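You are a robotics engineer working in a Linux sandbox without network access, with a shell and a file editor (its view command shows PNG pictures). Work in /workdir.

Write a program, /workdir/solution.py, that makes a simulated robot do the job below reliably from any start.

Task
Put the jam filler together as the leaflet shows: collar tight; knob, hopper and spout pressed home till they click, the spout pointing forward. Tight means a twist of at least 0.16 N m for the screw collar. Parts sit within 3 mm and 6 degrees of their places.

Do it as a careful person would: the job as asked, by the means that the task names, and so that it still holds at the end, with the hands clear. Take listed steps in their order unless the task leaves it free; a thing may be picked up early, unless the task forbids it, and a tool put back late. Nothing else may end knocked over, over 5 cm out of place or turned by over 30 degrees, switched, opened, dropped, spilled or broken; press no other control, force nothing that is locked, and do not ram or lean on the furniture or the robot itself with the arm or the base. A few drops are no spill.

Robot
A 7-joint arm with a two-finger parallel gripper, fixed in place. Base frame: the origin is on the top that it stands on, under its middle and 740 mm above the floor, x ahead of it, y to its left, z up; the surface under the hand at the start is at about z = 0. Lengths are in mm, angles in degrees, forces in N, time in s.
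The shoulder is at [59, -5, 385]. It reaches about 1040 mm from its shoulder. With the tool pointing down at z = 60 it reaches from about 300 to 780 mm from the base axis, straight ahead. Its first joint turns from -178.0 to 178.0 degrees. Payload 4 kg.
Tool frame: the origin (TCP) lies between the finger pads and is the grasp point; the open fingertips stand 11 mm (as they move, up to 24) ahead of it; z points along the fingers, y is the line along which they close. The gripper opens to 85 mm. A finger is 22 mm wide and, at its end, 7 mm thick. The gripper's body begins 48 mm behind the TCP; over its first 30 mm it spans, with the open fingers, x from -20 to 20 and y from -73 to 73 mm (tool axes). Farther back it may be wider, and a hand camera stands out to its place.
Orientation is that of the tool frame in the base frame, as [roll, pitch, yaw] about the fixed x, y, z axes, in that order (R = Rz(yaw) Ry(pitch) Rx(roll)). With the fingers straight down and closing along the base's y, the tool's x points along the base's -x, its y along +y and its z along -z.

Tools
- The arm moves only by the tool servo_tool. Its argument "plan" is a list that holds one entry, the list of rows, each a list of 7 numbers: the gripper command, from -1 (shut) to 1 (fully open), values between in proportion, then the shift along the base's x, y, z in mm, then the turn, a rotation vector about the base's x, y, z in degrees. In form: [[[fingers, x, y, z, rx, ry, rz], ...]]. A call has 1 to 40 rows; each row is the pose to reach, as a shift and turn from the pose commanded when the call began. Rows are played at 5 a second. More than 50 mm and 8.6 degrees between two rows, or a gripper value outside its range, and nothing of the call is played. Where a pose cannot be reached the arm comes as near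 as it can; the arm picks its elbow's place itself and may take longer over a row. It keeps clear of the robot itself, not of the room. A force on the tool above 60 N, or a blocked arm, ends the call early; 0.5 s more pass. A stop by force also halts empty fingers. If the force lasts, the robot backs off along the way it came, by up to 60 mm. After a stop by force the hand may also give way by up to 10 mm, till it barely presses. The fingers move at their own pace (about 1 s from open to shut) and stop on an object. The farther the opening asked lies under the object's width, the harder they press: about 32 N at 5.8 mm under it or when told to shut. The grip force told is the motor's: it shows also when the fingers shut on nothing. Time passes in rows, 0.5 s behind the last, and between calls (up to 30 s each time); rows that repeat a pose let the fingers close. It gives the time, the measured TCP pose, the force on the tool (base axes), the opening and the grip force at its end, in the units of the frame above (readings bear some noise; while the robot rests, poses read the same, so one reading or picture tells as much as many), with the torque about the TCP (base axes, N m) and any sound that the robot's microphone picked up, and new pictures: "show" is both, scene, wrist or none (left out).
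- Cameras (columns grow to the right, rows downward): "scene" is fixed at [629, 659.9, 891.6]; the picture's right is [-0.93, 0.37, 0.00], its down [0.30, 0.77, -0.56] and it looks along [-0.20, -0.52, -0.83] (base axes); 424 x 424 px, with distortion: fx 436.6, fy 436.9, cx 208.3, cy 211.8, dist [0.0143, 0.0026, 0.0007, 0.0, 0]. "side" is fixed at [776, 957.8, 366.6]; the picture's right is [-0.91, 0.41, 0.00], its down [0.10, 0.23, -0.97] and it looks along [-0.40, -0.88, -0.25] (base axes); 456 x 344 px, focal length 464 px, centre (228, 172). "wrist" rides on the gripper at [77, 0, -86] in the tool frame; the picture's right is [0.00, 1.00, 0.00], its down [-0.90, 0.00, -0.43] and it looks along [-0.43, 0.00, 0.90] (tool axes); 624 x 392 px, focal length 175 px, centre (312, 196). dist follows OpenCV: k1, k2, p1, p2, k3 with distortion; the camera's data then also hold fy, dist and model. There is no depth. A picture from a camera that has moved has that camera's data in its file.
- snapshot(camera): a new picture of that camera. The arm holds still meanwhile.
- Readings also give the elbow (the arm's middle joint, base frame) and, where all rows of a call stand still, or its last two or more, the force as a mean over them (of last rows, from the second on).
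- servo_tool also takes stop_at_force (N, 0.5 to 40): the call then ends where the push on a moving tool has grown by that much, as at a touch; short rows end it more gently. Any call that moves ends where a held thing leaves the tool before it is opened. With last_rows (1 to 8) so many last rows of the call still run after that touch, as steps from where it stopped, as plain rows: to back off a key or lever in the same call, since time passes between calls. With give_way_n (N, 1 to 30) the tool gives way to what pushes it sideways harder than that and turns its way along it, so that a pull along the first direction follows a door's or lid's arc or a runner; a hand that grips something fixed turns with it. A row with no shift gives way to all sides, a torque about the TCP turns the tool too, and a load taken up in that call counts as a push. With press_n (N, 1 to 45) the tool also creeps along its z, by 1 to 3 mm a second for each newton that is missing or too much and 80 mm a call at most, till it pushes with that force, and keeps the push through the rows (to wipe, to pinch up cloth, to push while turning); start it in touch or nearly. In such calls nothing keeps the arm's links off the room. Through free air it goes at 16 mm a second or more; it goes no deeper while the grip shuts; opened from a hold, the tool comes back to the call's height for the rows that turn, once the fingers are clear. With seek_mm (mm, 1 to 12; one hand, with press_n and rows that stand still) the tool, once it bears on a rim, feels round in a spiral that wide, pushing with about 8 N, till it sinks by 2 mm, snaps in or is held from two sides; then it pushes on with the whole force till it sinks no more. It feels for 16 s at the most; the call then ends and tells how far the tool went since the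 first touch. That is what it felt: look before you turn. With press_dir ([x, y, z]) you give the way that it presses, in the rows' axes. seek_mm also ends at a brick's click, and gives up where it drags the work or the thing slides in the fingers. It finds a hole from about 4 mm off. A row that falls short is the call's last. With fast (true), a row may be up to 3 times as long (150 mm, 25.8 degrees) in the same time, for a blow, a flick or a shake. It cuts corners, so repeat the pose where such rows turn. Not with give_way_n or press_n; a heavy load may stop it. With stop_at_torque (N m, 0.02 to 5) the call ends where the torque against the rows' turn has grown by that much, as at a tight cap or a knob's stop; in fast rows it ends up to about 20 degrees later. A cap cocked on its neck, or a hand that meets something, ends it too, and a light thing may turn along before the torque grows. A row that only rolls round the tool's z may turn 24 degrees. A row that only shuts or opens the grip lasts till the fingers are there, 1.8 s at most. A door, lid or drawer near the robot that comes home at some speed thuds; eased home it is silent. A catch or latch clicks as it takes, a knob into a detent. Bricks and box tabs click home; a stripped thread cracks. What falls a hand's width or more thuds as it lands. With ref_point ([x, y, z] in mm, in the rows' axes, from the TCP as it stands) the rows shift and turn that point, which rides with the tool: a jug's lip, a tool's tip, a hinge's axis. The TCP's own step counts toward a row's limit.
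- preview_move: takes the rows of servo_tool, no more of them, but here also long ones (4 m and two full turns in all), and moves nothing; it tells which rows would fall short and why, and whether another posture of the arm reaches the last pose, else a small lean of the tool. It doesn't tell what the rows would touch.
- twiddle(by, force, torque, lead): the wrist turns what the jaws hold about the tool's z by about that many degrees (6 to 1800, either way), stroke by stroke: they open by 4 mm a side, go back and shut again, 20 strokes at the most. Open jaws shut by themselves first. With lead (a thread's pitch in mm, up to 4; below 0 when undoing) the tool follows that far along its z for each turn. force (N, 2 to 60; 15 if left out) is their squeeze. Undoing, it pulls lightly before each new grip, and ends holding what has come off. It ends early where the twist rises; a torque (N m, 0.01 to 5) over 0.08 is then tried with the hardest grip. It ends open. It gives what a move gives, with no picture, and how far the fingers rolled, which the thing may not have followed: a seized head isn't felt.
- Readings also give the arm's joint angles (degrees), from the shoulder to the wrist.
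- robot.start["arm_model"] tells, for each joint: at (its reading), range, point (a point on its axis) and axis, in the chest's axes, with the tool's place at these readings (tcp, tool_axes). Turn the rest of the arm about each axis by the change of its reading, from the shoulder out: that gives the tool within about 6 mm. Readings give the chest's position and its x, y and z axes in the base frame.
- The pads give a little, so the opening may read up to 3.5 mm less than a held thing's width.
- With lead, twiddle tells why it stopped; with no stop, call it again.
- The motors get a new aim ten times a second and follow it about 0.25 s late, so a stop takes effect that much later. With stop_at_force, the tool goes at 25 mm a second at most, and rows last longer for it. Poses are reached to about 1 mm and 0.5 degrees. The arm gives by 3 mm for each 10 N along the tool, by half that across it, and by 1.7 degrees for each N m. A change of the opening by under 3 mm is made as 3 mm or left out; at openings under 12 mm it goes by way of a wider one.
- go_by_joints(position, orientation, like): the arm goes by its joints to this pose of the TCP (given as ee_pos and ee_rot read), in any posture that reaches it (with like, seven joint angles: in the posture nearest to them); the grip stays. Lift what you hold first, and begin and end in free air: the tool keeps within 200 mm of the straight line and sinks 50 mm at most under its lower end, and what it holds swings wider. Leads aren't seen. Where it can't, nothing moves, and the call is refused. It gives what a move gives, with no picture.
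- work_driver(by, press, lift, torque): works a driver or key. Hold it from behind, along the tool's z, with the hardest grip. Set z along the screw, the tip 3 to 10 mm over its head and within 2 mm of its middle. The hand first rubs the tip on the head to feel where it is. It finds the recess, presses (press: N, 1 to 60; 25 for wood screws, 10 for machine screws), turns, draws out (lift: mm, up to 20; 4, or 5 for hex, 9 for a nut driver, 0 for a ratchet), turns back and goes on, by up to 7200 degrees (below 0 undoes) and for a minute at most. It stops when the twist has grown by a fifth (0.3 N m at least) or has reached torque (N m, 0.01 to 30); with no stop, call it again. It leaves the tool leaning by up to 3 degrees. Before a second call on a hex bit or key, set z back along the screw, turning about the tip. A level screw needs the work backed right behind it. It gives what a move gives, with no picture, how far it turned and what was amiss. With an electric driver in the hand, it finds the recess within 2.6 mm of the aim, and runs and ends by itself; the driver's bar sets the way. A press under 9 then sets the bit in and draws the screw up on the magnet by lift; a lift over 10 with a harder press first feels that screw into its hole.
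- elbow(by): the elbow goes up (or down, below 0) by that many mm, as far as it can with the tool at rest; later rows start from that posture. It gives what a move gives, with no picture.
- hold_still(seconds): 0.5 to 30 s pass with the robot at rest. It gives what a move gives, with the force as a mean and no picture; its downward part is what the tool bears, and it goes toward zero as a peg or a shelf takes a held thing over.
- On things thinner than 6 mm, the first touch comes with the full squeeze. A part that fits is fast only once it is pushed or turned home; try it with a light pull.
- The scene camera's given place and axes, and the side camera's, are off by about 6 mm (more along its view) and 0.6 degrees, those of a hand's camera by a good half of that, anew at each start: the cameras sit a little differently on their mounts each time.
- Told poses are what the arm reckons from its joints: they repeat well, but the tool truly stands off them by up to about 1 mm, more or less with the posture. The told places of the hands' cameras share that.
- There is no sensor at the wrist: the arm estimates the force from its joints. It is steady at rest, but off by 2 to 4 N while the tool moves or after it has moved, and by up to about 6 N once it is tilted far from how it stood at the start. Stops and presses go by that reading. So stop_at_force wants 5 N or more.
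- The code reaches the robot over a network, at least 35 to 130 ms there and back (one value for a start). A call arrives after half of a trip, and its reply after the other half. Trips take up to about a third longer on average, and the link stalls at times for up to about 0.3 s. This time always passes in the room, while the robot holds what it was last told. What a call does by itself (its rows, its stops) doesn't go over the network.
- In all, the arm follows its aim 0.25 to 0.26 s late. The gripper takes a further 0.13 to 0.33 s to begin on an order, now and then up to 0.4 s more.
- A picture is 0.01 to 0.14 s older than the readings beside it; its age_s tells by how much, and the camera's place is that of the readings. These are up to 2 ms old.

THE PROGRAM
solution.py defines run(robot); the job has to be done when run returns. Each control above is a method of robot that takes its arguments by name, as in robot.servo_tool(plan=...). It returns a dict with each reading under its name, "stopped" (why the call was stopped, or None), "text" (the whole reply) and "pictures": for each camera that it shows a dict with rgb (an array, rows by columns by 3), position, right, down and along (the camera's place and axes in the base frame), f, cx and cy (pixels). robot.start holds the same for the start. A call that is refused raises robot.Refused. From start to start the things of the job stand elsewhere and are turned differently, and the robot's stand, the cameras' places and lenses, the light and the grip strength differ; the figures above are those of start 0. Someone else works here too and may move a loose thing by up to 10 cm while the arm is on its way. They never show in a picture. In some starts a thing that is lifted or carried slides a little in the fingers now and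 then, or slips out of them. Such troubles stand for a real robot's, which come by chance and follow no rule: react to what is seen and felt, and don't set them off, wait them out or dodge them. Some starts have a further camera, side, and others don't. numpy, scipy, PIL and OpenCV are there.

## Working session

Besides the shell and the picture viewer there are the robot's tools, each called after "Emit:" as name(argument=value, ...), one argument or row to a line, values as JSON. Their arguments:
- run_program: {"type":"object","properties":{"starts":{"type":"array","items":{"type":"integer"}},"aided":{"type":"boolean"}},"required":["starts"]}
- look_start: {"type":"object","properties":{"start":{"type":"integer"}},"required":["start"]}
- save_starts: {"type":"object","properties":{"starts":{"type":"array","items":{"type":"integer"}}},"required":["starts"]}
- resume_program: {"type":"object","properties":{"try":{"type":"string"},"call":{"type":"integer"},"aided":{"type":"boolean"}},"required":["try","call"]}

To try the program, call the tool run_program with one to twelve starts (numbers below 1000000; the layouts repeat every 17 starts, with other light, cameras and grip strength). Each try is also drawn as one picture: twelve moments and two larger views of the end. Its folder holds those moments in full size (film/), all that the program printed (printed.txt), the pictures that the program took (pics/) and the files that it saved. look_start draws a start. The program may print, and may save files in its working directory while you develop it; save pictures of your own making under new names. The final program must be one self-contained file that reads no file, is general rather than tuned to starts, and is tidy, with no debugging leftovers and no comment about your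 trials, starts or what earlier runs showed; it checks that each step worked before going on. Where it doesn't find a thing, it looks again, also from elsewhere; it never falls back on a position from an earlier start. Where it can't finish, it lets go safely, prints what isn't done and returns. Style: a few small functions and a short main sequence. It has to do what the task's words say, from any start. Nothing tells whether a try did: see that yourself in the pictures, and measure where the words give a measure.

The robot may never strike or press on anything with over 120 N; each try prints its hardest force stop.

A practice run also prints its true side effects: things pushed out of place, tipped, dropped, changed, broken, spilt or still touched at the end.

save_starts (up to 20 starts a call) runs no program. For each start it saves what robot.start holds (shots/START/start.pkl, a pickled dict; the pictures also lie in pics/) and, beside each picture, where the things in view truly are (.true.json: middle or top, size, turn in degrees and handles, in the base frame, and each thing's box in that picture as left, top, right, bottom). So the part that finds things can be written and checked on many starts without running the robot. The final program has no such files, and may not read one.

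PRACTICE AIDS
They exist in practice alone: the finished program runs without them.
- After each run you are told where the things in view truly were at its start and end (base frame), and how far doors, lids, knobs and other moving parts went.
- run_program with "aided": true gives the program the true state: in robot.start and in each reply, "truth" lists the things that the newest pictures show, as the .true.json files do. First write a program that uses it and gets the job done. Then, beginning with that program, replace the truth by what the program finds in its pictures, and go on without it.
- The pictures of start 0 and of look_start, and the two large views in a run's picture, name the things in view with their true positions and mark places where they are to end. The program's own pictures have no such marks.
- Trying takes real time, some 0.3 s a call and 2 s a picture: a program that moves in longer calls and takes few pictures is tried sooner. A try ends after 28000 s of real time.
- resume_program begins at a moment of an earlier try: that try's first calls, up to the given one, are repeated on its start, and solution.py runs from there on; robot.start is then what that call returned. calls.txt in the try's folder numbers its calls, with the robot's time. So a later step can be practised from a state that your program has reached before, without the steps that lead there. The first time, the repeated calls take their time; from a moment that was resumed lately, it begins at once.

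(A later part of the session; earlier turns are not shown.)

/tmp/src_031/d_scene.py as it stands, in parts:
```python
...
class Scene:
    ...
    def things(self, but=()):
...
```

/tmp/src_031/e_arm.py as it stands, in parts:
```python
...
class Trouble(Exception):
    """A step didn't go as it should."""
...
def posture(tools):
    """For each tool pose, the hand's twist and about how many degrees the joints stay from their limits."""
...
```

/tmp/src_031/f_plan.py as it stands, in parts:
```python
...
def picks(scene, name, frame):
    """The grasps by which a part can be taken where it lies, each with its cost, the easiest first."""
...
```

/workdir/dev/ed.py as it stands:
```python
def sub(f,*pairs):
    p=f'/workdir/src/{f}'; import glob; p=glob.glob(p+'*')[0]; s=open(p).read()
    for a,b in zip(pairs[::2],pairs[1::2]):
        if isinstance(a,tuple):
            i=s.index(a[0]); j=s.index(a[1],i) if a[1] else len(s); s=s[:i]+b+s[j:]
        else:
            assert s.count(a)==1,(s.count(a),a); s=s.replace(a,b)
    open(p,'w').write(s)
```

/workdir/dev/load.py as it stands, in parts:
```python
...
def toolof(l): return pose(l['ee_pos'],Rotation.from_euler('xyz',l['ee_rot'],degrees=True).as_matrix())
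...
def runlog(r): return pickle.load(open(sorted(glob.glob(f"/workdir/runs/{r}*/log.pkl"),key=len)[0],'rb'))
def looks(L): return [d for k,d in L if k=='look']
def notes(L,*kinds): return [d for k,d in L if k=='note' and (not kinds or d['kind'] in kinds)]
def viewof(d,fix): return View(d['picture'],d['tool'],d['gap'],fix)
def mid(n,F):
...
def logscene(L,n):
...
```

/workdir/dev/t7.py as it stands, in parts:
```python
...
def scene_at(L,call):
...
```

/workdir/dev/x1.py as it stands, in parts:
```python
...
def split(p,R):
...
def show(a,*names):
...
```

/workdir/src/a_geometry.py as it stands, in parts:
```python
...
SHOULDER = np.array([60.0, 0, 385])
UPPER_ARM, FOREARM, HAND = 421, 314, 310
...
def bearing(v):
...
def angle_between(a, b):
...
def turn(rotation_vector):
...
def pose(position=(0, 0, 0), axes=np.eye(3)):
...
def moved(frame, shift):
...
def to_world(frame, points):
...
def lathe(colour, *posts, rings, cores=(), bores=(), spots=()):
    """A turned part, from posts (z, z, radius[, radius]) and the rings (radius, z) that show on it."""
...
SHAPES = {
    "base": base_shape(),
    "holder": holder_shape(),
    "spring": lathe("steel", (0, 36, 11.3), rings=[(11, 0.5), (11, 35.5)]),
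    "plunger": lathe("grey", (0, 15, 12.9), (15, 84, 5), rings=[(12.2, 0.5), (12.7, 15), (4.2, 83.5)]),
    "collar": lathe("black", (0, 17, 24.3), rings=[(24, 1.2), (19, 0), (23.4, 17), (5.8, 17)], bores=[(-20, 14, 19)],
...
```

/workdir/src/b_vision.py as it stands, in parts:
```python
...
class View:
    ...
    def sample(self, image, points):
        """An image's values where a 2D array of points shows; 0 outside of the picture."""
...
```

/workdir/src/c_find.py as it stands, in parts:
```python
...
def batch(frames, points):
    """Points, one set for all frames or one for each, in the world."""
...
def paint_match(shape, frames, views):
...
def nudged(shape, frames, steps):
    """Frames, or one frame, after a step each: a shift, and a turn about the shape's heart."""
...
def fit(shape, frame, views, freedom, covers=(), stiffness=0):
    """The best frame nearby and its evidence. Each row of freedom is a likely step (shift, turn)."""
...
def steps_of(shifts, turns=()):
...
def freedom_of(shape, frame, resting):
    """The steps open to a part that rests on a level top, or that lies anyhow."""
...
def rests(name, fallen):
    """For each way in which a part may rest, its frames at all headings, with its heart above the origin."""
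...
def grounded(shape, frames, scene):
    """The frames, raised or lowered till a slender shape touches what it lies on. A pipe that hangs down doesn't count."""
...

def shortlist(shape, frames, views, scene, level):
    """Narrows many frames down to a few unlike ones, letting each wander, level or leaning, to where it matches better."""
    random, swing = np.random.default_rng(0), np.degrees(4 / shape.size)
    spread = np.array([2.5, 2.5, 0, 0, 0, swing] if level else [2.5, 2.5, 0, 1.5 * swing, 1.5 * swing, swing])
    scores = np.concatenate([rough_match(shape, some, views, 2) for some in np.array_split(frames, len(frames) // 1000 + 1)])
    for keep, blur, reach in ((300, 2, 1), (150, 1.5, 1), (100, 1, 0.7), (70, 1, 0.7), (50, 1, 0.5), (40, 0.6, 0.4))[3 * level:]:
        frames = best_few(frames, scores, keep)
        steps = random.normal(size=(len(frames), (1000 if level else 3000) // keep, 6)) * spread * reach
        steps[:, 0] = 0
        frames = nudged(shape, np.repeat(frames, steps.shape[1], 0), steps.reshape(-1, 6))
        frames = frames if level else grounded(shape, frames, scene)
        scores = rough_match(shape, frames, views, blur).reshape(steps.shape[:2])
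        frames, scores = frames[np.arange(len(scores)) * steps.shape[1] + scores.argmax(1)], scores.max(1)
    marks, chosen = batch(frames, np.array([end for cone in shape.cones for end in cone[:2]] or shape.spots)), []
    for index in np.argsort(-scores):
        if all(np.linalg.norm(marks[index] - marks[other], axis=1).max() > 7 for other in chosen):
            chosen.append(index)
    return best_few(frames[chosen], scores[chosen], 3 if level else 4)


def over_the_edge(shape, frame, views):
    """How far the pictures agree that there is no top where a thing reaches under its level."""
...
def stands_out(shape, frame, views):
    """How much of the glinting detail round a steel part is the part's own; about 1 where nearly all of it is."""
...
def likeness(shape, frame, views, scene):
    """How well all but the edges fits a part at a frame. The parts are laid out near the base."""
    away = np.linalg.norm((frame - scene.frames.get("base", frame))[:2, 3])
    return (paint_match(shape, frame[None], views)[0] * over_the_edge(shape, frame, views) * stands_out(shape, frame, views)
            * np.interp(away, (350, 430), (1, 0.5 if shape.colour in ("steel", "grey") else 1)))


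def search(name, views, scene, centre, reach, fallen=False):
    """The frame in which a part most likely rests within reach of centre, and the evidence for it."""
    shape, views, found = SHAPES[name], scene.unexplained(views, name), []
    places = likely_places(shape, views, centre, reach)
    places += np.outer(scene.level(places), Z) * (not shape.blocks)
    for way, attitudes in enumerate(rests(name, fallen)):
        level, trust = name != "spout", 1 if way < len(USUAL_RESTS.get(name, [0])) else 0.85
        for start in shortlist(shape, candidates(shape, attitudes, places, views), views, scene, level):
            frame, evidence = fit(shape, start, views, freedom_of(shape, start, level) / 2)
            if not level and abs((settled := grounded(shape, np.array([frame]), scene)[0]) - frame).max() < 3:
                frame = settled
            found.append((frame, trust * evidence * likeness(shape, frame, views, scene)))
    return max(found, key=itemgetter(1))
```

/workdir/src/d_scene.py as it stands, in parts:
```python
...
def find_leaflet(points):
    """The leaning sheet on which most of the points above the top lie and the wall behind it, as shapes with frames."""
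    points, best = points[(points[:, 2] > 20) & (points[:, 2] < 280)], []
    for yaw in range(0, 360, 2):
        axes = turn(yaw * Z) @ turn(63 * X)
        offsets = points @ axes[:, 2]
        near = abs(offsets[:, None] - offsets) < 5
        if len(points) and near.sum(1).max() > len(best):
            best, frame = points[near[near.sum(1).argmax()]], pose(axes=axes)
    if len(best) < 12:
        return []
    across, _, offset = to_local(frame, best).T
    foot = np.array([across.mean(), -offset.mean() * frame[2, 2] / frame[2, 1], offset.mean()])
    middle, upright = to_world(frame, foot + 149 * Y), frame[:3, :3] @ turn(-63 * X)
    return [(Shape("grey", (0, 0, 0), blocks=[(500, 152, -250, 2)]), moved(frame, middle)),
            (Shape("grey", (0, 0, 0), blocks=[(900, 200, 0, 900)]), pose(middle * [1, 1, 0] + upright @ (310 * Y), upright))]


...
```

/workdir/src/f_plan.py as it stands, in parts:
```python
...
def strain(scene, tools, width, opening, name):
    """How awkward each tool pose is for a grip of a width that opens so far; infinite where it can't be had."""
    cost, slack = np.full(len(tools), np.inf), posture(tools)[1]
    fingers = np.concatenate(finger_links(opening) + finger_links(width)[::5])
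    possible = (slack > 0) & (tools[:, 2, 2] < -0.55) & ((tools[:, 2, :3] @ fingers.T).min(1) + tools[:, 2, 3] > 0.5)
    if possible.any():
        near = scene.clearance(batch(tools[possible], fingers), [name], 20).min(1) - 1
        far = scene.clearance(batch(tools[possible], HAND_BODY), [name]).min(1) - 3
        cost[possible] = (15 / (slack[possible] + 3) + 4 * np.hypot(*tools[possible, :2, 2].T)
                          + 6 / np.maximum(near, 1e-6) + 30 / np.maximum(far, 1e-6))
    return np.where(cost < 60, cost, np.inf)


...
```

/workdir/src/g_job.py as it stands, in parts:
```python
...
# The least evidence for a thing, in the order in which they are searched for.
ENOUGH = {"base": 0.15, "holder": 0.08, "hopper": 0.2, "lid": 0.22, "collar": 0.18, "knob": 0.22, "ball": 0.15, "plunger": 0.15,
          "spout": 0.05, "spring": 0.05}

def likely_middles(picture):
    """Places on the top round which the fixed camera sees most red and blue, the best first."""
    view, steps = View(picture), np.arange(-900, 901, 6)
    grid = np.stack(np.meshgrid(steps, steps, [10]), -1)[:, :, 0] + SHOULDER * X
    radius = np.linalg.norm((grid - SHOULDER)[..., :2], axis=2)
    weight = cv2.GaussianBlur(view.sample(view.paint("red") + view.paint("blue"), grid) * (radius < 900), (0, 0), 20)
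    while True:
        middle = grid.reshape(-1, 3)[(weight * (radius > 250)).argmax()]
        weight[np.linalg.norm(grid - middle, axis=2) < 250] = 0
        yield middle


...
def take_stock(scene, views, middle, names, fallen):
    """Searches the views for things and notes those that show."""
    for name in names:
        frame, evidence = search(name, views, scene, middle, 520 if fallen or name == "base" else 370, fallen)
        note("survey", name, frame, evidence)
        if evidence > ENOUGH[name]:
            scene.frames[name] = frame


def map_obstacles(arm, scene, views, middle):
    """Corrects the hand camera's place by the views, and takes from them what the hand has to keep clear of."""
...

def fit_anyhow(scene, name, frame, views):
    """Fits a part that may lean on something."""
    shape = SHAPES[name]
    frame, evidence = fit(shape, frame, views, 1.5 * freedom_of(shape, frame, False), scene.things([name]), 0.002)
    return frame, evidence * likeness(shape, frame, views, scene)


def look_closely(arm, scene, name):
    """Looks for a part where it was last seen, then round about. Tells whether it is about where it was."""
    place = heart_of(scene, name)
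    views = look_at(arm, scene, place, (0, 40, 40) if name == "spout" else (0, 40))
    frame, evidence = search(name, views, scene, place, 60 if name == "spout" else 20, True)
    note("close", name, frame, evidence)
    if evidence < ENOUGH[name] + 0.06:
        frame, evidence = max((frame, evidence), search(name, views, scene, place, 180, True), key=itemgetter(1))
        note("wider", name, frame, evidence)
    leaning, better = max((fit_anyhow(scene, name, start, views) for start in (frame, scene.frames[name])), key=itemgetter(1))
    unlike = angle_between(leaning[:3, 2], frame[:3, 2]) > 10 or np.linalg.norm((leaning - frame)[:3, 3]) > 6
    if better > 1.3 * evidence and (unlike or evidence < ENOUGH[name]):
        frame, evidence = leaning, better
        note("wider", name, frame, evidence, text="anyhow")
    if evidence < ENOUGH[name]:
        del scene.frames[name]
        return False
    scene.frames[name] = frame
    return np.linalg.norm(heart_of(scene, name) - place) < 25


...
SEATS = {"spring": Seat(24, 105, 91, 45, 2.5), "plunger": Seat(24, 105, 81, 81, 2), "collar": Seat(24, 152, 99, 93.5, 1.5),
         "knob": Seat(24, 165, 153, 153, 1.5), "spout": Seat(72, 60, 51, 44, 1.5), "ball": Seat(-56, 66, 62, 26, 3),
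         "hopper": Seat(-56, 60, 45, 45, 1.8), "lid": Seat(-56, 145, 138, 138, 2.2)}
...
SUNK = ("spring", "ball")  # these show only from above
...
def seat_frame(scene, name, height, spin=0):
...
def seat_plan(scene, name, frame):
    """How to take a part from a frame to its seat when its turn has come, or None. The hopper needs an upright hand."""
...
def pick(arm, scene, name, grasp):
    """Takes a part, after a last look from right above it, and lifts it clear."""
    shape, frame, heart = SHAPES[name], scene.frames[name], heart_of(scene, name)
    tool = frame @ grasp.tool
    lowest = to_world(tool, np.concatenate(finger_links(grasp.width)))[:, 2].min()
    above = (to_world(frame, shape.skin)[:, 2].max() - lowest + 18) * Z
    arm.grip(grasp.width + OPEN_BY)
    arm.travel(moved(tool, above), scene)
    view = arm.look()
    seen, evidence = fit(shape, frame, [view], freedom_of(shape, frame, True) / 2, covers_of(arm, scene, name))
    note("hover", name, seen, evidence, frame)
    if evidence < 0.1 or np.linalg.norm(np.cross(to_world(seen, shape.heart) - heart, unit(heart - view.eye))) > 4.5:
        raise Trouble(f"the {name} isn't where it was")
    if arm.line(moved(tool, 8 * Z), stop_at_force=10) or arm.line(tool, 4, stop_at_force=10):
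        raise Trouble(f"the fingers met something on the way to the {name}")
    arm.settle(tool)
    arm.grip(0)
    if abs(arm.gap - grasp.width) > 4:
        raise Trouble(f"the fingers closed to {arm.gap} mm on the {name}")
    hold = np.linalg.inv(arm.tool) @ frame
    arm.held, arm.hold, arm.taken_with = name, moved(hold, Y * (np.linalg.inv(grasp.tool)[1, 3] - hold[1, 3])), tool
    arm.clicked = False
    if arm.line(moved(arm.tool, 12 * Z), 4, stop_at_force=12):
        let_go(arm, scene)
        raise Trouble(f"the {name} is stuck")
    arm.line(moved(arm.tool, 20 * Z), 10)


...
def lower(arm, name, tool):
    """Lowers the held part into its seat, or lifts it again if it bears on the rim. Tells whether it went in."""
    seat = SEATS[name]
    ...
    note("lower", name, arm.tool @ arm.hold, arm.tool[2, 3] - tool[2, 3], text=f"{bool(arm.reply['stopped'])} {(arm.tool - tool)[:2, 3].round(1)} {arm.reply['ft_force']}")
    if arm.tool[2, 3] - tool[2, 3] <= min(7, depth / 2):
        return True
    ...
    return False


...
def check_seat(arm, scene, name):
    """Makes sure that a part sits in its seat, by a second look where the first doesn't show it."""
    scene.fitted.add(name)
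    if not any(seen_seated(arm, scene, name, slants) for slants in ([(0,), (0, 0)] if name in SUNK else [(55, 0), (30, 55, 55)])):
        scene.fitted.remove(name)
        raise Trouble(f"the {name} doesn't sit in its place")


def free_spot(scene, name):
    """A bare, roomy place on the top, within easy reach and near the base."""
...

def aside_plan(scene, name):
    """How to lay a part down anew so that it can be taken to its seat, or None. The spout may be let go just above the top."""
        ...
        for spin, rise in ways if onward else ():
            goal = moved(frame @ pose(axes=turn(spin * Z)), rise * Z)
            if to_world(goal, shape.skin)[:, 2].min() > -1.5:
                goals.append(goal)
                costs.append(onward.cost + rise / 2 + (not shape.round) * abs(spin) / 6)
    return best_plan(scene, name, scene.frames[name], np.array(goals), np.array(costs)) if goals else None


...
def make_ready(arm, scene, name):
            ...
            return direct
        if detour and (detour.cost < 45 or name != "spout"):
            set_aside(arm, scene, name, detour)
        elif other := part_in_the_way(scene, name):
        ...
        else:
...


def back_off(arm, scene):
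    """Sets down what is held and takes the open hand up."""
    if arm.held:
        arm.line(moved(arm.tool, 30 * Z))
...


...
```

View /tmp/m.png

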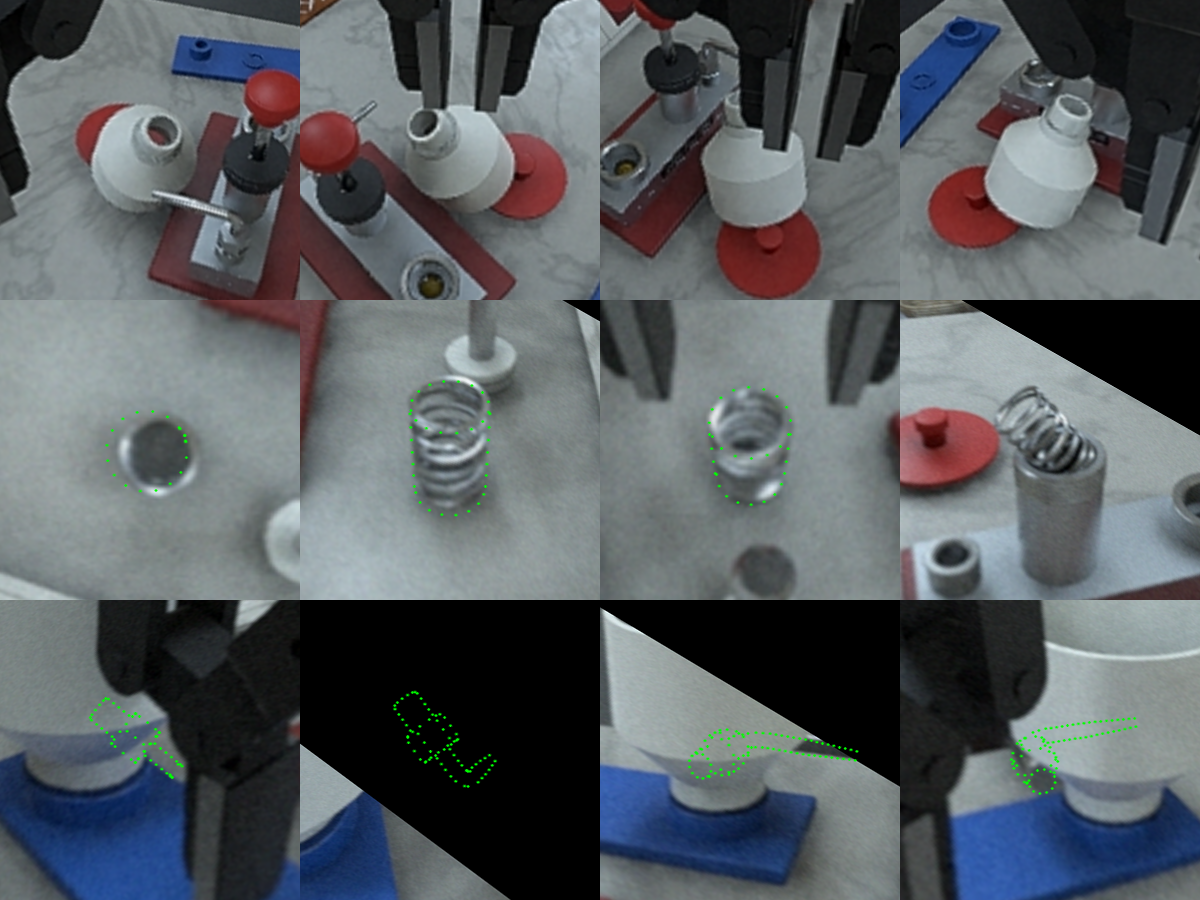

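```bash
cd /workdir && cat dev/t30.py | head -30; python dev/t30.py '0[23][0-8]_*' | cut -c1-220 | tail -24
```

```text
# real slips: where and how
exec(open('/workdir/dev/load.py').read())
n=0
for r in sorted(glob.glob('/workdir/runs/'+sys.argv[1])):
    try: L=pickle.load(open(r+'/log.pkl','rb'))
    except Exception: continue
    n+=1; last=None; k0=None
    for i,(k,d) in enumerate(L):
        if k=='note' and d['kind'] in('plan','aside'): plan=d
        if k=='note' and d['kind']=='hover': k0=i
        if k=='move' and 'left the tool' in (d['reply']['stopped'] or ''):
            mv=[e for kk,e in L[k0:i+1] if kk=='move']; g=[e for e in mv if e['reply']['grip_force']>10]; 
            g=g[0] if g else mv[0]
            t=[e for kk,e in L[i:] if kk=='note' and e['kind']=='close']; nm=plan['name']; t=t[0]['truth'][nm] if t else None
            print(r[-12:],nm,plan['kind'],'gap',g['reply']['finger_gap'],'moved',(np.array(d['reply']['ee_pos'])-g['reply']['ee_pos']).round(),'after',round(d['reply']['clock']-g['reply']['clock'],1),'s; lands tilt',t and t['tilt'],'away',t and np.hypot(*(np.array(t['centre'])-d['reply']['ee_pos'])[:2]).round())
print(n,'runs')
s/020_start0 knob plan gap 37.3 moved [ -0.  -1. 187.] after 2.9 s; lands tilt 180 away 72.0
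s/021_start5 knob plan gap 37.2 moved [128. 171. 221.] after 4.2 s; lands tilt 0 away 51.0
s/021_start5 knob plan gap 37.2 moved [ 0.  1. 31.] after 1.4 s; lands tilt 0 away 1.0
s/022_start7 spout plan gap 22.8 moved [-127. -172.   68.] after 33.6 s; lands tilt 90 away 13.0
s/023_start0 spout aside gap 0.0 moved [0. 0. 0.] after 0.0 s; lands tilt 90 away 36.0
s/023_start5 plunger plan gap 10.0 moved [ 0.  0. 32.] after 2.6 s; lands tilt 0 away 3.0
s/023_start7 spout plan gap 22.8 moved [-123. -163.  203.] after 131.7 s; lands tilt 90 away 86.0
s/024_start0 knob plan gap 37.3 moved [  0.   0. 217.] after 4.4 s; lands tilt None away None
s/025_start0 spout plan gap 22.7 moved [ 0.  0. 32.] after 3.1 s; lands tilt 90 away 33.0
/025_start16 spout plan gap 23.2 moved [-0.  0. 33.] after 2.8 s; lands tilt None away None
s/025_start2 spout plan gap 22.7 moved [  0.  -0. 134.] after 4.6 s; lands tilt 90 away 42.0
s/027_start0 spout aside gap 14.0 moved [-0.  0. 32.] after 2.8 s; lands tilt 90 away 38.0
/027_start18 plunger plan gap 10.1 moved [-10.  16.  86.] after 4.6 s; lands tilt 96 away 88.0
/028_start29 spout aside gap 22.8 moved [ 0. -1. 31.] after 2.9 s; lands tilt 90 away 28.0
/030_start27 spout plan gap 22.8 moved [111. -83. 182.] after 7.4 s; lands tilt 90 away 63.0
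/030_start27 hopper aside gap 4.0 moved [-371.  -36.   42.] after 12.5 s; lands tilt 61 away 77.0
/030_start46 spout aside gap 14.1 moved [-1. -0. 13.] after 1.5 s; lands tilt 81 away 42.0
/032_start84 hopper aside gap 3.9 moved [-292. -297.  172.] after 14.2 s; lands tilt 156 away 195.0
/032_start94 hopper plan gap 5.3 moved [ 0.  0. 33.] after 3.0 s; lands tilt 0 away 49.0
75 runs
```

```bash
cd /workdir && cat > dev/t40.py <<'E'
exec(open('/workdir/dev/load.py').read())
R={}
for r in sorted(glob.glob('/workdir/runs/03[012]_*/log.pkl')):
    L=pickle.load(open(r,'rb')); N=notes(L,'hover','held','refit')
    b=[mid('base',n['frame'])-n['truth']['base']['centre'] for n in N if n['name']=='base' and n['kind']=='refit']; b=np.mean(b,0)
    for i,n in enumerate(N):
        if n['kind']=='hover' and n['value']>.1 and n['name'] in n['truth']:
            t=n['truth'][n['name']]['centre']; eh=(mid(n['name'],n['frame'])-t-b)[:2]; ec=(mid(n['name'],n['before'])-t-b)[:2]
            if np.linalg.norm(ec)<12: R.setdefault(n['name'],[]).append([np.linalg.norm(ec),np.linalg.norm(eh),np.linalg.norm(eh-ec),np.linalg.norm(eh+ec)/2,n['value']])
for k,v in R.items(): v=np.array(v); print(k,len(v),'close/hover/diff/avg mean',v[:,:4].mean(0),'max',v[:,:4].max(0),'ev min',v[:,4].min().round(2))
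E
python dev/t40.py; cat runs/03[012]*/trace.txt | grep " lower " | awk '{k=$4" "$6; n[k]++; if(!(k in a)||$5<a[k])a[k]=$5; if(!(k in b)||$5>b[k])b[k]=$5; if($6=="True"&&$5<7)s[k]=s[k]" "$5} END{for(k in n)print k,n[k],a[k],b[k],"|",substr(s[k],1,150)}' | sort
```

```text
spout 49 close/hover/diff/avg mean [1.39 1.79 1.37 1.44] max [3.03 7.22 8.98 3.09] ev min 0.19
spring 31 close/hover/diff/avg mean [1.3  1.05 1.33 0.95] max [3.35 2.07 3.67 1.74] ev min 0.22
plunger 30 close/hover/diff/avg mean [0.83 0.78 0.69 0.71] max [1.59 1.57 1.44 1.42] ev min 0.3
collar 30 close/hover/diff/avg mean [0.76 0.77 0.43 0.74] max [2.1  1.37 1.05 1.67] ev min 0.44
knob 30 close/hover/diff/avg mean [0.73 0.63 0.49 0.64] max [1.56 1.35 1.2  1.45] ev min 0.47
ball 29 close/hover/diff/avg mean [0.55 0.62 0.53 0.51] max [1.29 1.42 1.49 1.23] ev min 0.45
hopper 46 close/hover/diff/avg mean [0.59 0.75 0.57 0.63] max [1.59 2.47 2.2  1.54] ev min 0.39
lid 28 close/hover/diff/avg mean [0.8  0.83 0.58 0.76] max [1.26 1.62 1.35 1.43] ev min 0.29
ball False 29 -6.30 -2.78 | 
collar True 31 -0.54 53.52 |  5.85 -0.47 -0.14 -0.54 4.74 0.04 0.13 0.27 5.05 4.49 2.74 2.77 0.04 0.15 -0.05 0.10 -0.38 2.41 0.33 1.64 -0.15 -0.27 -0.14 5.14 4.57 -0.23 0.15 -0.08
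hopper False 22 -2.25 0.84 | 
hopper True 9 -0.80 13.51 |  -0.20 -0.80 0.23 0.36 0.81 0.75
knob False 26 -0.01 1.18 | 
knob True 18 0.80 11.98 |  1.32 0.80 0.93 1.08
lid False 23 -1.13 0.98 | 
lid True 11 2.68 6.68 |  3.91 3.20 3.45 3.09 4.28 6.58 4.28 6.68 5.38 2.68 2.94
plunger False 28 -2.12 0.90 | 
plunger True 2 -0.39 -0.37 |  -0.37 -0.39
spout False 26 -6.34 -2.34 | 
spout True 48 -0.96 12.19 |  6.83 5.43 6.61 6.91 6.71 3.11 5.20 5.90 5.69 6.19 -0.96 6.06 6.39 6.19 6.89 6.59 5.26 4.11 5.54 6.34 5.64
spring False 30 -6.36 -4.71 | 
spring True 2 4.91 12.29 |  4.91
```

```bash
cd /workdir && cat > dev/t41.py <<'E'
exec(open('/workdir/dev/t7.py').read().split("if __name__")[0])
for r,call in (('032_start81',213),('032_start81',239),('032_start81',29),('027_start13',199)):
    L=runlog(r); sc=scene_at(L,max(call,29)); F=sc.frames['spout']; P=picks(sc,'spout',F)
    print(r,call,F[:3,3].round(),'roll',F[2,:2].round(2),len(P),'spot',free_spot(sc,'spout'))
    seen=set()
    for c,g in P:
        T=F@g.tool; k=(g.width,)
        if k not in seen: seen.add(k); print('   ',round(c,1),'w',g.width,'rank',round(g.cost,1),'tool z',T[:3,2].round(2),'closing',T[:3,1].round(2),'slack',posture(T[None])[1].round(1))
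    p=aside_plan(sc,'spout'); print('  plan',p and (round(p.cost,1),p.grasp.width,(p.goal@p.grasp.tool)[:3,2].round(2),to_world(p.goal,SHAPES['spout'].skin)[:,2].min().round(1)))
E
python dev/t41.py
cat > dev/t42.py <<'E'
exec(open('/workdir/dev/load.py').read())
rows=[]
for r in sorted(glob.glob('/workdir/runs/03[012]_*/log.pkl')):
    for k,d in pickle.load(open(r,'rb')):
        if k=='move':
            p=d['reply']; T=toolof(p); w=T[:3,3]-HAND*T[:3,2]-SHOULDER
            if bearing(w)>84: rows.append([bearing(w),np.hypot(*w[:2]),p['joint angles'][2],"body" in p['text']])
rows=np.array(rows)
for a in range(84,120,3):
    s=rows[(rows[:,0]>=a)&(rows[:,0]<a+3)]
    if len(s): print(a,len(s),'r',s[:,1].min().round(),s[:,1].max().round(),'q3',s[:,2].min().round(),np.median(s[:,2]).round(),'body',s[:,3].sum())
E
python dev/t42.py
```

```text
032_start81 213 [377. 705.  10.] roll [-0.48  0.88] 41 spot [426.34 212.19   0.32]
    6.4 w 14 rank 2.5 tool z [ 0.02  0.26 -0.97] closing [ 0.99 -0.16 -0.03] slack [12.]
    6.5 w 23 rank 3.2 tool z [ 0.04  0.38 -0.92] closing [ 0.99 -0.16 -0.03] slack [20.5]
  plan None
032_start81 239 [364. 719.  10.] roll [-0.46  0.89] 39 spot [426.34 212.19   0.32]
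    5.9 w 14 rank 2.5 tool z [ 0.1   0.24 -0.97] closing [ 0.84 -0.54 -0.05] slack [11.6]
    6.5 w 23 rank 3.2 tool z [ 0.17  0.34 -0.92] closing [ 0.84 -0.54 -0.05] slack [20.4]
  plan None
032_start81 29 [379. 705.  10.] roll [-0.61  0.8 ] 0 spot [ 86.37 542.29   0.17]
  plan None
027_start13 199 [376. 704.  10.] roll [-0.46  0.89] 27 spot [425.51 211.47   0.05]
    8.8 w 14 rank 4.0 tool z [-0.    0.26 -0.97] closing [ 0.99 -0.16 -0.05] slack [11.6]
    10.7 w 23 rank 5.8 tool z [-0.08  0.4  -0.91] closing [ 0.98 -0.16 -0.15] slack [14.5]
  plan (np.float64(45.6), 23, array([ 0.39,  0.67, -0.63]), np.float64(12.1))
84 97 r 310.0 716.0 q3 -34.0 -3.0 body 0.0
87 113 r 401.0 716.0 q3 -72.0 -4.0 body 0.0
90 98 r 284.0 713.0 q3 -52.0 -10.0 body 0.0
93 39 r 322.0 712.0 q3 -48.0 -10.0 body 0.0
96 22 r 387.0 630.0 q3 -60.0 -20.0 body 0.0
99 3 r 369.0 543.0 q3 -25.0 -18.0 body 1.0
102 12 r 470.0 572.0 q3 -46.0 -37.0 body 0.0
105 19 r 339.0 531.0 q3 -51.0 0.0 body 0.0
108 6 r 506.0 509.0 q3 -3.0 -3.0 body 0.0
111 9 r 327.0 570.0 q3 -51.0 -25.0 body 0.0
114 4 r 492.0 581.0 q3 -14.0 -9.0 body 0.0
117 2 r 334.0 506.0 q3 -27.0 -21.0 body 0.0
```

```bash
cd /workdir && cp -r src /tmp/src_032 && python - <<'E'
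exec(open('/workdir/dev/ed.py').read())
sub('c_',
('''def shortlist(''','''    scores = np.concatenate'''),
'''def shortlist(shape, frames, views, level, ground=None):
    """Narrows many frames down to a few unlike ones, letting each wander, level or leaning, to where it matches better."""
    random, swing = np.random.default_rng(0), np.degrees(4 / shape.size)
    spread = np.array([2.5, 2.5, 0, 0, 0, swing] if level else [2.5, 2.5, 2.5, 1.5 * swing, 1.5 * swing, swing])
''',
'''        frames = frames if level else grounded(shape, frames, scene)
''','''        frames = grounded(shape, frames, ground) if ground else frames
''',
'''views), views, scene, level):''','''views), views, level, None if level else scene):''',
('''    away = np.linalg.norm((frame''','''

def search('''),
'''    away = np.linalg.norm((frame - scene.frames.get("base", frame))[:2, 3])
    sight = sum(view.sample(view.free, batch(frame[None], shape.spots)).mean() for view in views)
    return (paint_match(shape, frame[None], views)[0] * over_the_edge(shape, frame, views) * stands_out(shape, frame, views)
            * min(sight / 1.2, 1) * np.interp(away, (350, 430, 520), (1, 0.5 if shape.colour in ("steel", "grey") else 1, 0)))
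''',
'''    return max(found, key=itemgetter(1))
''','''    return max(found, key=itemgetter(1))


def fit_anyhow(scene, name, frame, views):
    """Fits a part that may lean on something."""
    shape = SHAPES[name]
    frame, evidence = fit(shape, frame, views, 1.5 * freedom_of(shape, frame, False), scene.things([name]), 0.002)
    return frame, evidence * likeness(shape, frame, views, scene)


def search_anyhow(name, views, scene, place):
    """The frame in which a part most likely leans or sticks with its heart near a place, and the evidence for it."""
    shape, random = SHAPES[name], np.random.default_rng(0)
    steps = np.c_[random.normal(size=(20000, 3)) * (4 + shape.size / 6), Rotation.random(20000, random).as_rotvec(degrees=True)]
    frames = nudged(shape, pose(place - shape.heart), steps)
    starts = shortlist(shape, frames[batch(frames, shape.skin[::7])[..., 2].min(1) > -8], views, False)
    return max((fit_anyhow(scene, name, start, views) for start in starts), key=itemgetter(1))
''')
sub('g_',('''def fit_anyhow(''','''def look_closely('''),'')
sub('d_','blocks=[(500, 152, -250, 2)]','blocks=[(900, 152, -250, 2)]')
E
cat > dev/t43.py <<'E'
exec(open('/workdir/dev/load.py').read())
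for r,name,call,nv,place in (('032_start84','hopper',288,2,None),('032_start98','spring',79,2,[315,458,114.]),('032_start98','spring',69,1,[315,458,114.]),('032_start98','spring',73,2,[315,458,114.]),('032_start84','spring',None,2,'seat'),('032_start81','spring',None,2,'seat')):
    L=runlog(r)
    if call is None: call=[n['call'] for n in notes(L,'seated') if n['name']=='plunger'][0]; call=[n['call'] for n in notes(L,'refit')][0]
    n=[n for n in notes(L) if n['call']<=call][-1]; sc=logscene(L,n); V=[viewof(d,n['fix']) for d in looks(L) if d['call']<=call][-nv:]
    t=n['truth'][name]
    if isinstance(place,str): place=to_world(sc.frames['base'],[24,0,114])
    for p in ([np.array(place)] if place is not None else [np.array(t['centre'])+d for d in ([0,0,0],[-10,6,-13],[-25,-7,-25])]):
        t0=time.time(); F,e=search_anyhow(name,V,sc,p); print(r,name,call,round(e,3),'err',mid(name,F)-t['centre'],'tilt',angle_between(F[:3,2],Z).round(),t['tilt'],round(time.time()-t0))
E
python dev/t43.py
```

```text
032_start84 hopper 288 0.235 err [-0.23 -1.42 -0.18] tilt 157.0 156 3
032_start84 hopper 288 0.234 err [-0.15 -1.44 -0.22] tilt 157.0 156 2
032_start84 hopper 288 0.234 err [-0.21 -1.37 -0.31] tilt 157.0 156 1
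032_start98 spring 79 0.157 err [ 0.28  1.58 -1.28] tilt 41.0 38 1
032_start98 spring 69 0.08 err [-0.29  7.72 31.22] tilt 176.0 38 1
032_start98 spring 73 0.092 err [-0.42  8.76 14.01] tilt 5.0 38 1
032_start84 spring 23 0.097 err [-97.92  89.98  73.58] tilt 46.0 0 1
032_start81 spring 23 0.0 err [-106.86   67.34  101.01] tilt 116.0 0 1
```

```bash
cd /workdir && cat > dev/t44.py <<'E'
exec(open('/workdir/dev/load.py').read())
D=[]
for r in sorted(glob.glob('/workdir/runs/03[012]_*/log.pkl')):
    L=pickle.load(open(r,'rb')); N=notes(L)
    b=np.mean([mid('base',n['frame'])-n['truth']['base']['centre'] for n in N if n['name']=='base' and n['kind']=='refit'],0)
    for kind,nv in (('close',2),('hover',1),('seated',1)):
        for n in [n for n in N if n['kind']==kind and n['name']=='spring' and n['value']>.15][:1]:
            D.append((kind,n,b,[d for d in looks(L) if d['call']<=n['call']][-nv:],logscene(L,n)))
    del L
for lab,rings in (('now',[(11,.5),(11,35.5)]),('inner',[(11,.5),(11,35.5),(8.6,36)]),('inner9',[(11.3,.5),(11.3,35.5),(9,36)]),('inner8',[(11,.5),(11,35.5),(8,36)])):
    sh=SHAPES['spring']=lathe('steel',(0,36,11.3),rings=rings); R={}
    for kind,n,b,lk,sc in D:
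        V=[viewof(d,n['fix']) for d in lk]; t=np.array(n['truth']['spring']['centre'])
        if kind=='close': F,e=search('spring',V,sc,t,20,False)
        elif kind=='hover': F,e=fit(sh,n['before'],V,freedom_of(sh,n['before'],True)/2)
        else: F,e=fit(sh,n['before'],V,steps_of([X,Y,Z/2]),sc.things(['spring']),.005)
        R.setdefault(kind,[]).append([np.linalg.norm((mid('spring',F)-t-b)[:2]),e])
    for k,v in R.items(): v=np.array(v); print(lab,k,len(v),'err',v[:,0].mean().round(2),np.sort(v[:,0])[-3:],'ev',v[:,1].mean().round(2),v[:,1].min().round(2))
E
python dev/t44.py
```

```text
now close 22 err 1.07 [1.49 1.69 3.3 ] ev 0.21 0.15
now hover 31 err 1.05 [1.88 1.9  2.07] ev 0.3 0.22
now seated 29 err 1.82 [3.15 3.88 3.96] ev 0.28 0.21
inner close 22 err 0.67 [1.46 1.57 1.72] ev 0.22 0.15
inner hover 31 err 1.8 [4.52 5.52 6.18] ev 0.28 0.2
inner seated 29 err 1.45 [3.21 3.37 3.37] ev 0.27 0.15
inner9 close 22 err 0.78 [1.07 1.34 2.06] ev 0.23 0.16
inner9 hover 31 err 1.46 [4.12 4.99 6.65] ev 0.29 0.2
inner9 seated 29 err 1.65 [3.11 3.18 3.3 ] ev 0.28 0.16
inner8 close 22 err 1.03 [1.65 1.87 3.51] ev 0.21 0.14
inner8 hover 31 err 2.6 [6.2  6.58 7.27] ev 0.27 0.2
inner8 seated 29 err 1.03 [2.57 2.66 3.14] ev 0.27 0.16
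```

```bash
cd /workdir && grep -h -A4 "DROPPED spring" runs/029*/trace.txt | cut -c1-120; cat runs/0{27,28,29,30,31,32}*/trace.txt | grep "survey [a-z]* [0-9]" | awk '$1==15{k=$4; if(!(k in m)||$5<m[k])m[k]=$5} END{for(k in m)printf "%s %s; ",k,m[k]}'; cat dev/t31.py
```

```text
DROPPED spring from [429. 145. 159.]
spring: the spring left the fingers
 50 288s close spring 0.13 err [2.2 2.3 0. ] tilt 0/0 
 50 289s plan spring 3.61  tilt 0 width 22.7 rank 0.0
 53 294s hover spring 0.29 err [1.6 0.6 0. ] tilt 0/0 d [-0.6 -1.7  0. ] 
--
DROPPED spring from [551.   0. 160.]
spring: the spring left the fingers
 50 316s close spring 0.00 err [-8.  34.4  7. ] tilt 0/90 
 50 317s wider spring 0.20 err [1.7 0.5 0.1] tilt 90/90 
 54 327s close spring 0.18 err [1.4 0.1 0.1] tilt 90/90 
--
DROPPED spring from [281. 433. 160.]
spring: the spring left the fingers
 53 299s close spring 0.00 err [ 62.9 -22.3   0.1] tilt 90/90 
 53 301s wider spring 0.13 err [-1.6 -0.6  0.1] tilt 90/90 
 57 310s close spring 0.15 err [-2.  -0.6  0.1] tilt 90/90 
--
DROPPED spring from [386. -18. 160.]
spring: the spring left the fingers
 53 302s close spring 0.16 err [2.7 0.6 0. ] tilt 0/0 
 53 302s plan spring 4.09  tilt 0 width 22.7 rank 0.0
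 56 306s hover spring 0.22 err [-0.2 -4.3  0. ] tilt 0/0 d [-2.9 -4.9  0. ] 
ball 0.36; hopper 0.38; base 0.28; lid 0.37; spout 0.06; plunger 0.22; knob 0.37; holder 0.15; spring 0.05; collar 0.42; # redo the logged close looks
exec(open('/workdir/dev/t7.py').read().split("if __name__")[0])
names=sys.argv[1].split(',')
for r in sys.argv[2:]:
    L=runlog(r); fix=[d for k,d in L if k=='state'][0]['fix']
    for n in notes(L,'close'):
        name=n['name']
        if name not in names or name not in n['frames']: continue
        sc=logscene(L,n); V=[viewof(d,fix) for d in looks(L) if d['call']<=n['call']][-3 if name=='spout' else -2:]; t=n['truth'].get(name)
        place=heart_of(sc,name); F,e=search(name,V,sc,place,60 if name=='spout' else 20,True)
        if e<ENOUGH[name]+.06: F,e=max((F,e),search(name,V,sc,place,180,True),key=itemgetter(1))
        G,g=max((fit_anyhow(sc,name,s,V) for s in (F,sc.frames[name])),key=itemgetter(1))
        d=lambda F:f"{np.linalg.norm(mid(name,F)-t['centre']):.1f} t{angle_between(F[:3,2],Z):.0f}"
        print(r[-11:],n['call'],name,f"true t{t['tilt']} was {n['value']:.2f} | {e:.2f} {d(F)} | {g:.2f} {d(G)} x{g/(e+1e-6):.2f}",flush=True)
```

```bash
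cd /workdir && python - <<'E'
exec(open('/workdir/dev/ed.py').read())
sub('g_',
('''ENOUGH = {''','''

def likely_middles'''),
'''ENOUGH = {"base": 0.15, "holder": 0.08, "hopper": 0.17, "lid": 0.22, "collar": 0.18, "knob": 0.22, "ball": 0.15, "plunger": 0.15,
          "spout": 0.05, "spring": 0.11}
''',
'''    """Searches the views for things and notes those that show."""''','''    """Searches the views for things and notes those that show. Less evidence does for a part, which gets a close look later."""''',
'''        if evidence > ENOUGH[name]:
            scene.frames[name] = frame


def map''','''        if evidence > ENOUGH[name] * (0.45 if name in SEATS else 1):
            scene.frames[name] = frame


def map''',
'''    leaning, better = max((fit_anyhow(scene, name, start, views) for start in (frame, scene.frames[name])), key=itemgetter(1))
''','''    others = [fit_anyhow(scene, name, start, views) for start in (frame, scene.frames[name])]
    if evidence < ENOUGH[name]:
        others += [search_anyhow(name, views, scene, spot) for spot in (place, to_world(frame, SHAPES[name].heart))]
    leaning, better = max(others, key=itemgetter(1))
''',
'''        raise Trouble(f"the {name} isn't where it was")
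''','''        raise Trouble(f"the {name} isn't where it was")
    frame = moved(frame, (to_world(seen, shape.heart) - heart) / 2 * shape.round)
    tool = frame @ grasp.tool
''',
'''<= min(7, depth / 2):''','''<= (2 if name in SUNK else min(7, depth / 2)):''',
'''    scene.fitted.add(name)
    if not any(''','''    left_at = scene.frames[name]
    scene.fitted.add(name)
    if not any(''',
'''        scene.fitted.remove(name)
''','''        scene.fitted.remove(name)
        scene.frames[name] = left_at
''',
'''            raise
        back_off(arm, scene)
''','''            raise
        scene.frames[name] = seat_frame(scene, name, SEATS[name].mouth)
        back_off(arm, scene)
''',
('''def aside_plan(''','''            goal = moved(frame'''),
'''def onward_cost(scene, name, frame):
    """The cost of getting a part from a frame to its seat. An upturned one may go by way of its side."""
    plan, upturned = seat_plan(scene, name, frame), scene.frames[name][2, 2] < -0.7
    return plan.cost if plan else 60 if upturned and frame[2, 2] > -0.1 else None


def aside_plan(scene, name):
    """How to lay a part down anew so that it can be taken to its seat, or None. The spout may be let go just above the top."""
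    shape, spot, goals, costs = SHAPES[name], free_spot(scene, name), [], []
    ways = list(product(range(0, 360, 15), [0]) if shape.round else product(range(-24, 25, 12), range(0, 29, 4)))
    for frame in [moved(frame, spot) for way in rests(name, True) for frame in way[::2] if abs(frame[2, 1]) < 0.5]:
        onward = onward_cost(scene, name, frame)
        for spin, rise in ways if onward else ():
''',
'''costs.append(onward.cost + rise''','''costs.append(onward + rise''',
'''        if detour and (detour.cost < 45 or name != "spout"):
''','''        hangs = to_world(scene.frames[name], SHAPES[name].skin)[:, 2].min() < -10
        if detour and (detour.cost < 45 or hangs or name != "spout"):
''')
sub('f_','''        cost[possible] = (15 / (slack[possible] + 3) + 4 * np.hypot(*tools[possible, :2, 2].T)
''','''        by_pole = np.maximum(bearing((tools[possible, :3, 3] - HAND * tools[possible, :3, 2] - SHOULDER).T) - 88, 0)
        cost[possible] = (15 / (slack[possible] + 3) + 4 * np.hypot(*tools[possible, :2, 2].T) + by_pole / 4
''')
E
sed -i 's/^for r,call in .*/for r,call in (("032_start81",213),("032_start81",239),("027_start13",199),("031_start64",234)):/' dev/t41.py; python dev/t41.py | grep -v "^    "
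cat > dev/t45.py <<'E'
exec(open('/workdir/dev/t7.py').read().split("if __name__")[0])
L=runlog('032_start84'); n=[n for n in notes(L) if n['call']<=288][-1]; sc=scene_at(L,288); V=[viewof(d,n['fix']) for d in looks(L) if d['call']<=288][-2:]
sc.frames['hopper'],e=search_anyhow('hopper',V,sc,np.array([254,545,63.]))
def chain():
    for _ in range(4):
        F=sc.frames['hopper']; d=seat_plan(sc,'hopper',F); print(' tilt',angle_between(F[:3,2],Z).round(),F[:3,3].round(),'picks',len(picks(sc,'hopper',F)),'direct',d and d.cost)
        if d and d.cost<25: break
        p=aside_plan(sc,'hopper')
        if not p: print('no plan'); break
        print('   aside',round(p.cost,1),p.grasp.width,'tilts',angle_between((F@p.grasp.tool)[:3,2],-Z).round(),angle_between((p.goal@p.grasp.tool)[:3,2],-Z).round()); sc.frames['hopper']=p.goal
chain()
sc.frames['hopper']=pose((200,480,100),turn(180*Y)); chain()
E
python dev/t45.py
```

```text
032_start81 213 [377. 705.  10.] roll [-0.48  0.88] 41 spot [426.34 212.19   0.32]
  plan None
032_start81 239 [364. 719.  10.] roll [-0.46  0.89] 39 spot [426.34 212.19   0.32]
  plan (np.float64(60.4), 23, array([ 0.35,  0.3 , -0.89]), np.float64(-0.6))
027_start13 199 [376. 704.  10.] roll [-0.46  0.89] 27 spot [425.51 211.47   0.05]
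  plan (np.float64(45.6), 23, array([ 0.39,  0.67, -0.63]), np.float64(12.1))
031_start64 234 [375. 708.  10.] roll [-1.   -0.07] 39 spot [424.02 325.55   0.09]
  plan (np.float64(32.7), 14, array([-0.14,  0.25, -0.96]), np.float64(0.1))
 tilt 157.0 [269. 531. 109.] picks 34 direct None
no plan
 tilt 180.0 [200. 480. 100.] picks 86 direct None
no plan
```

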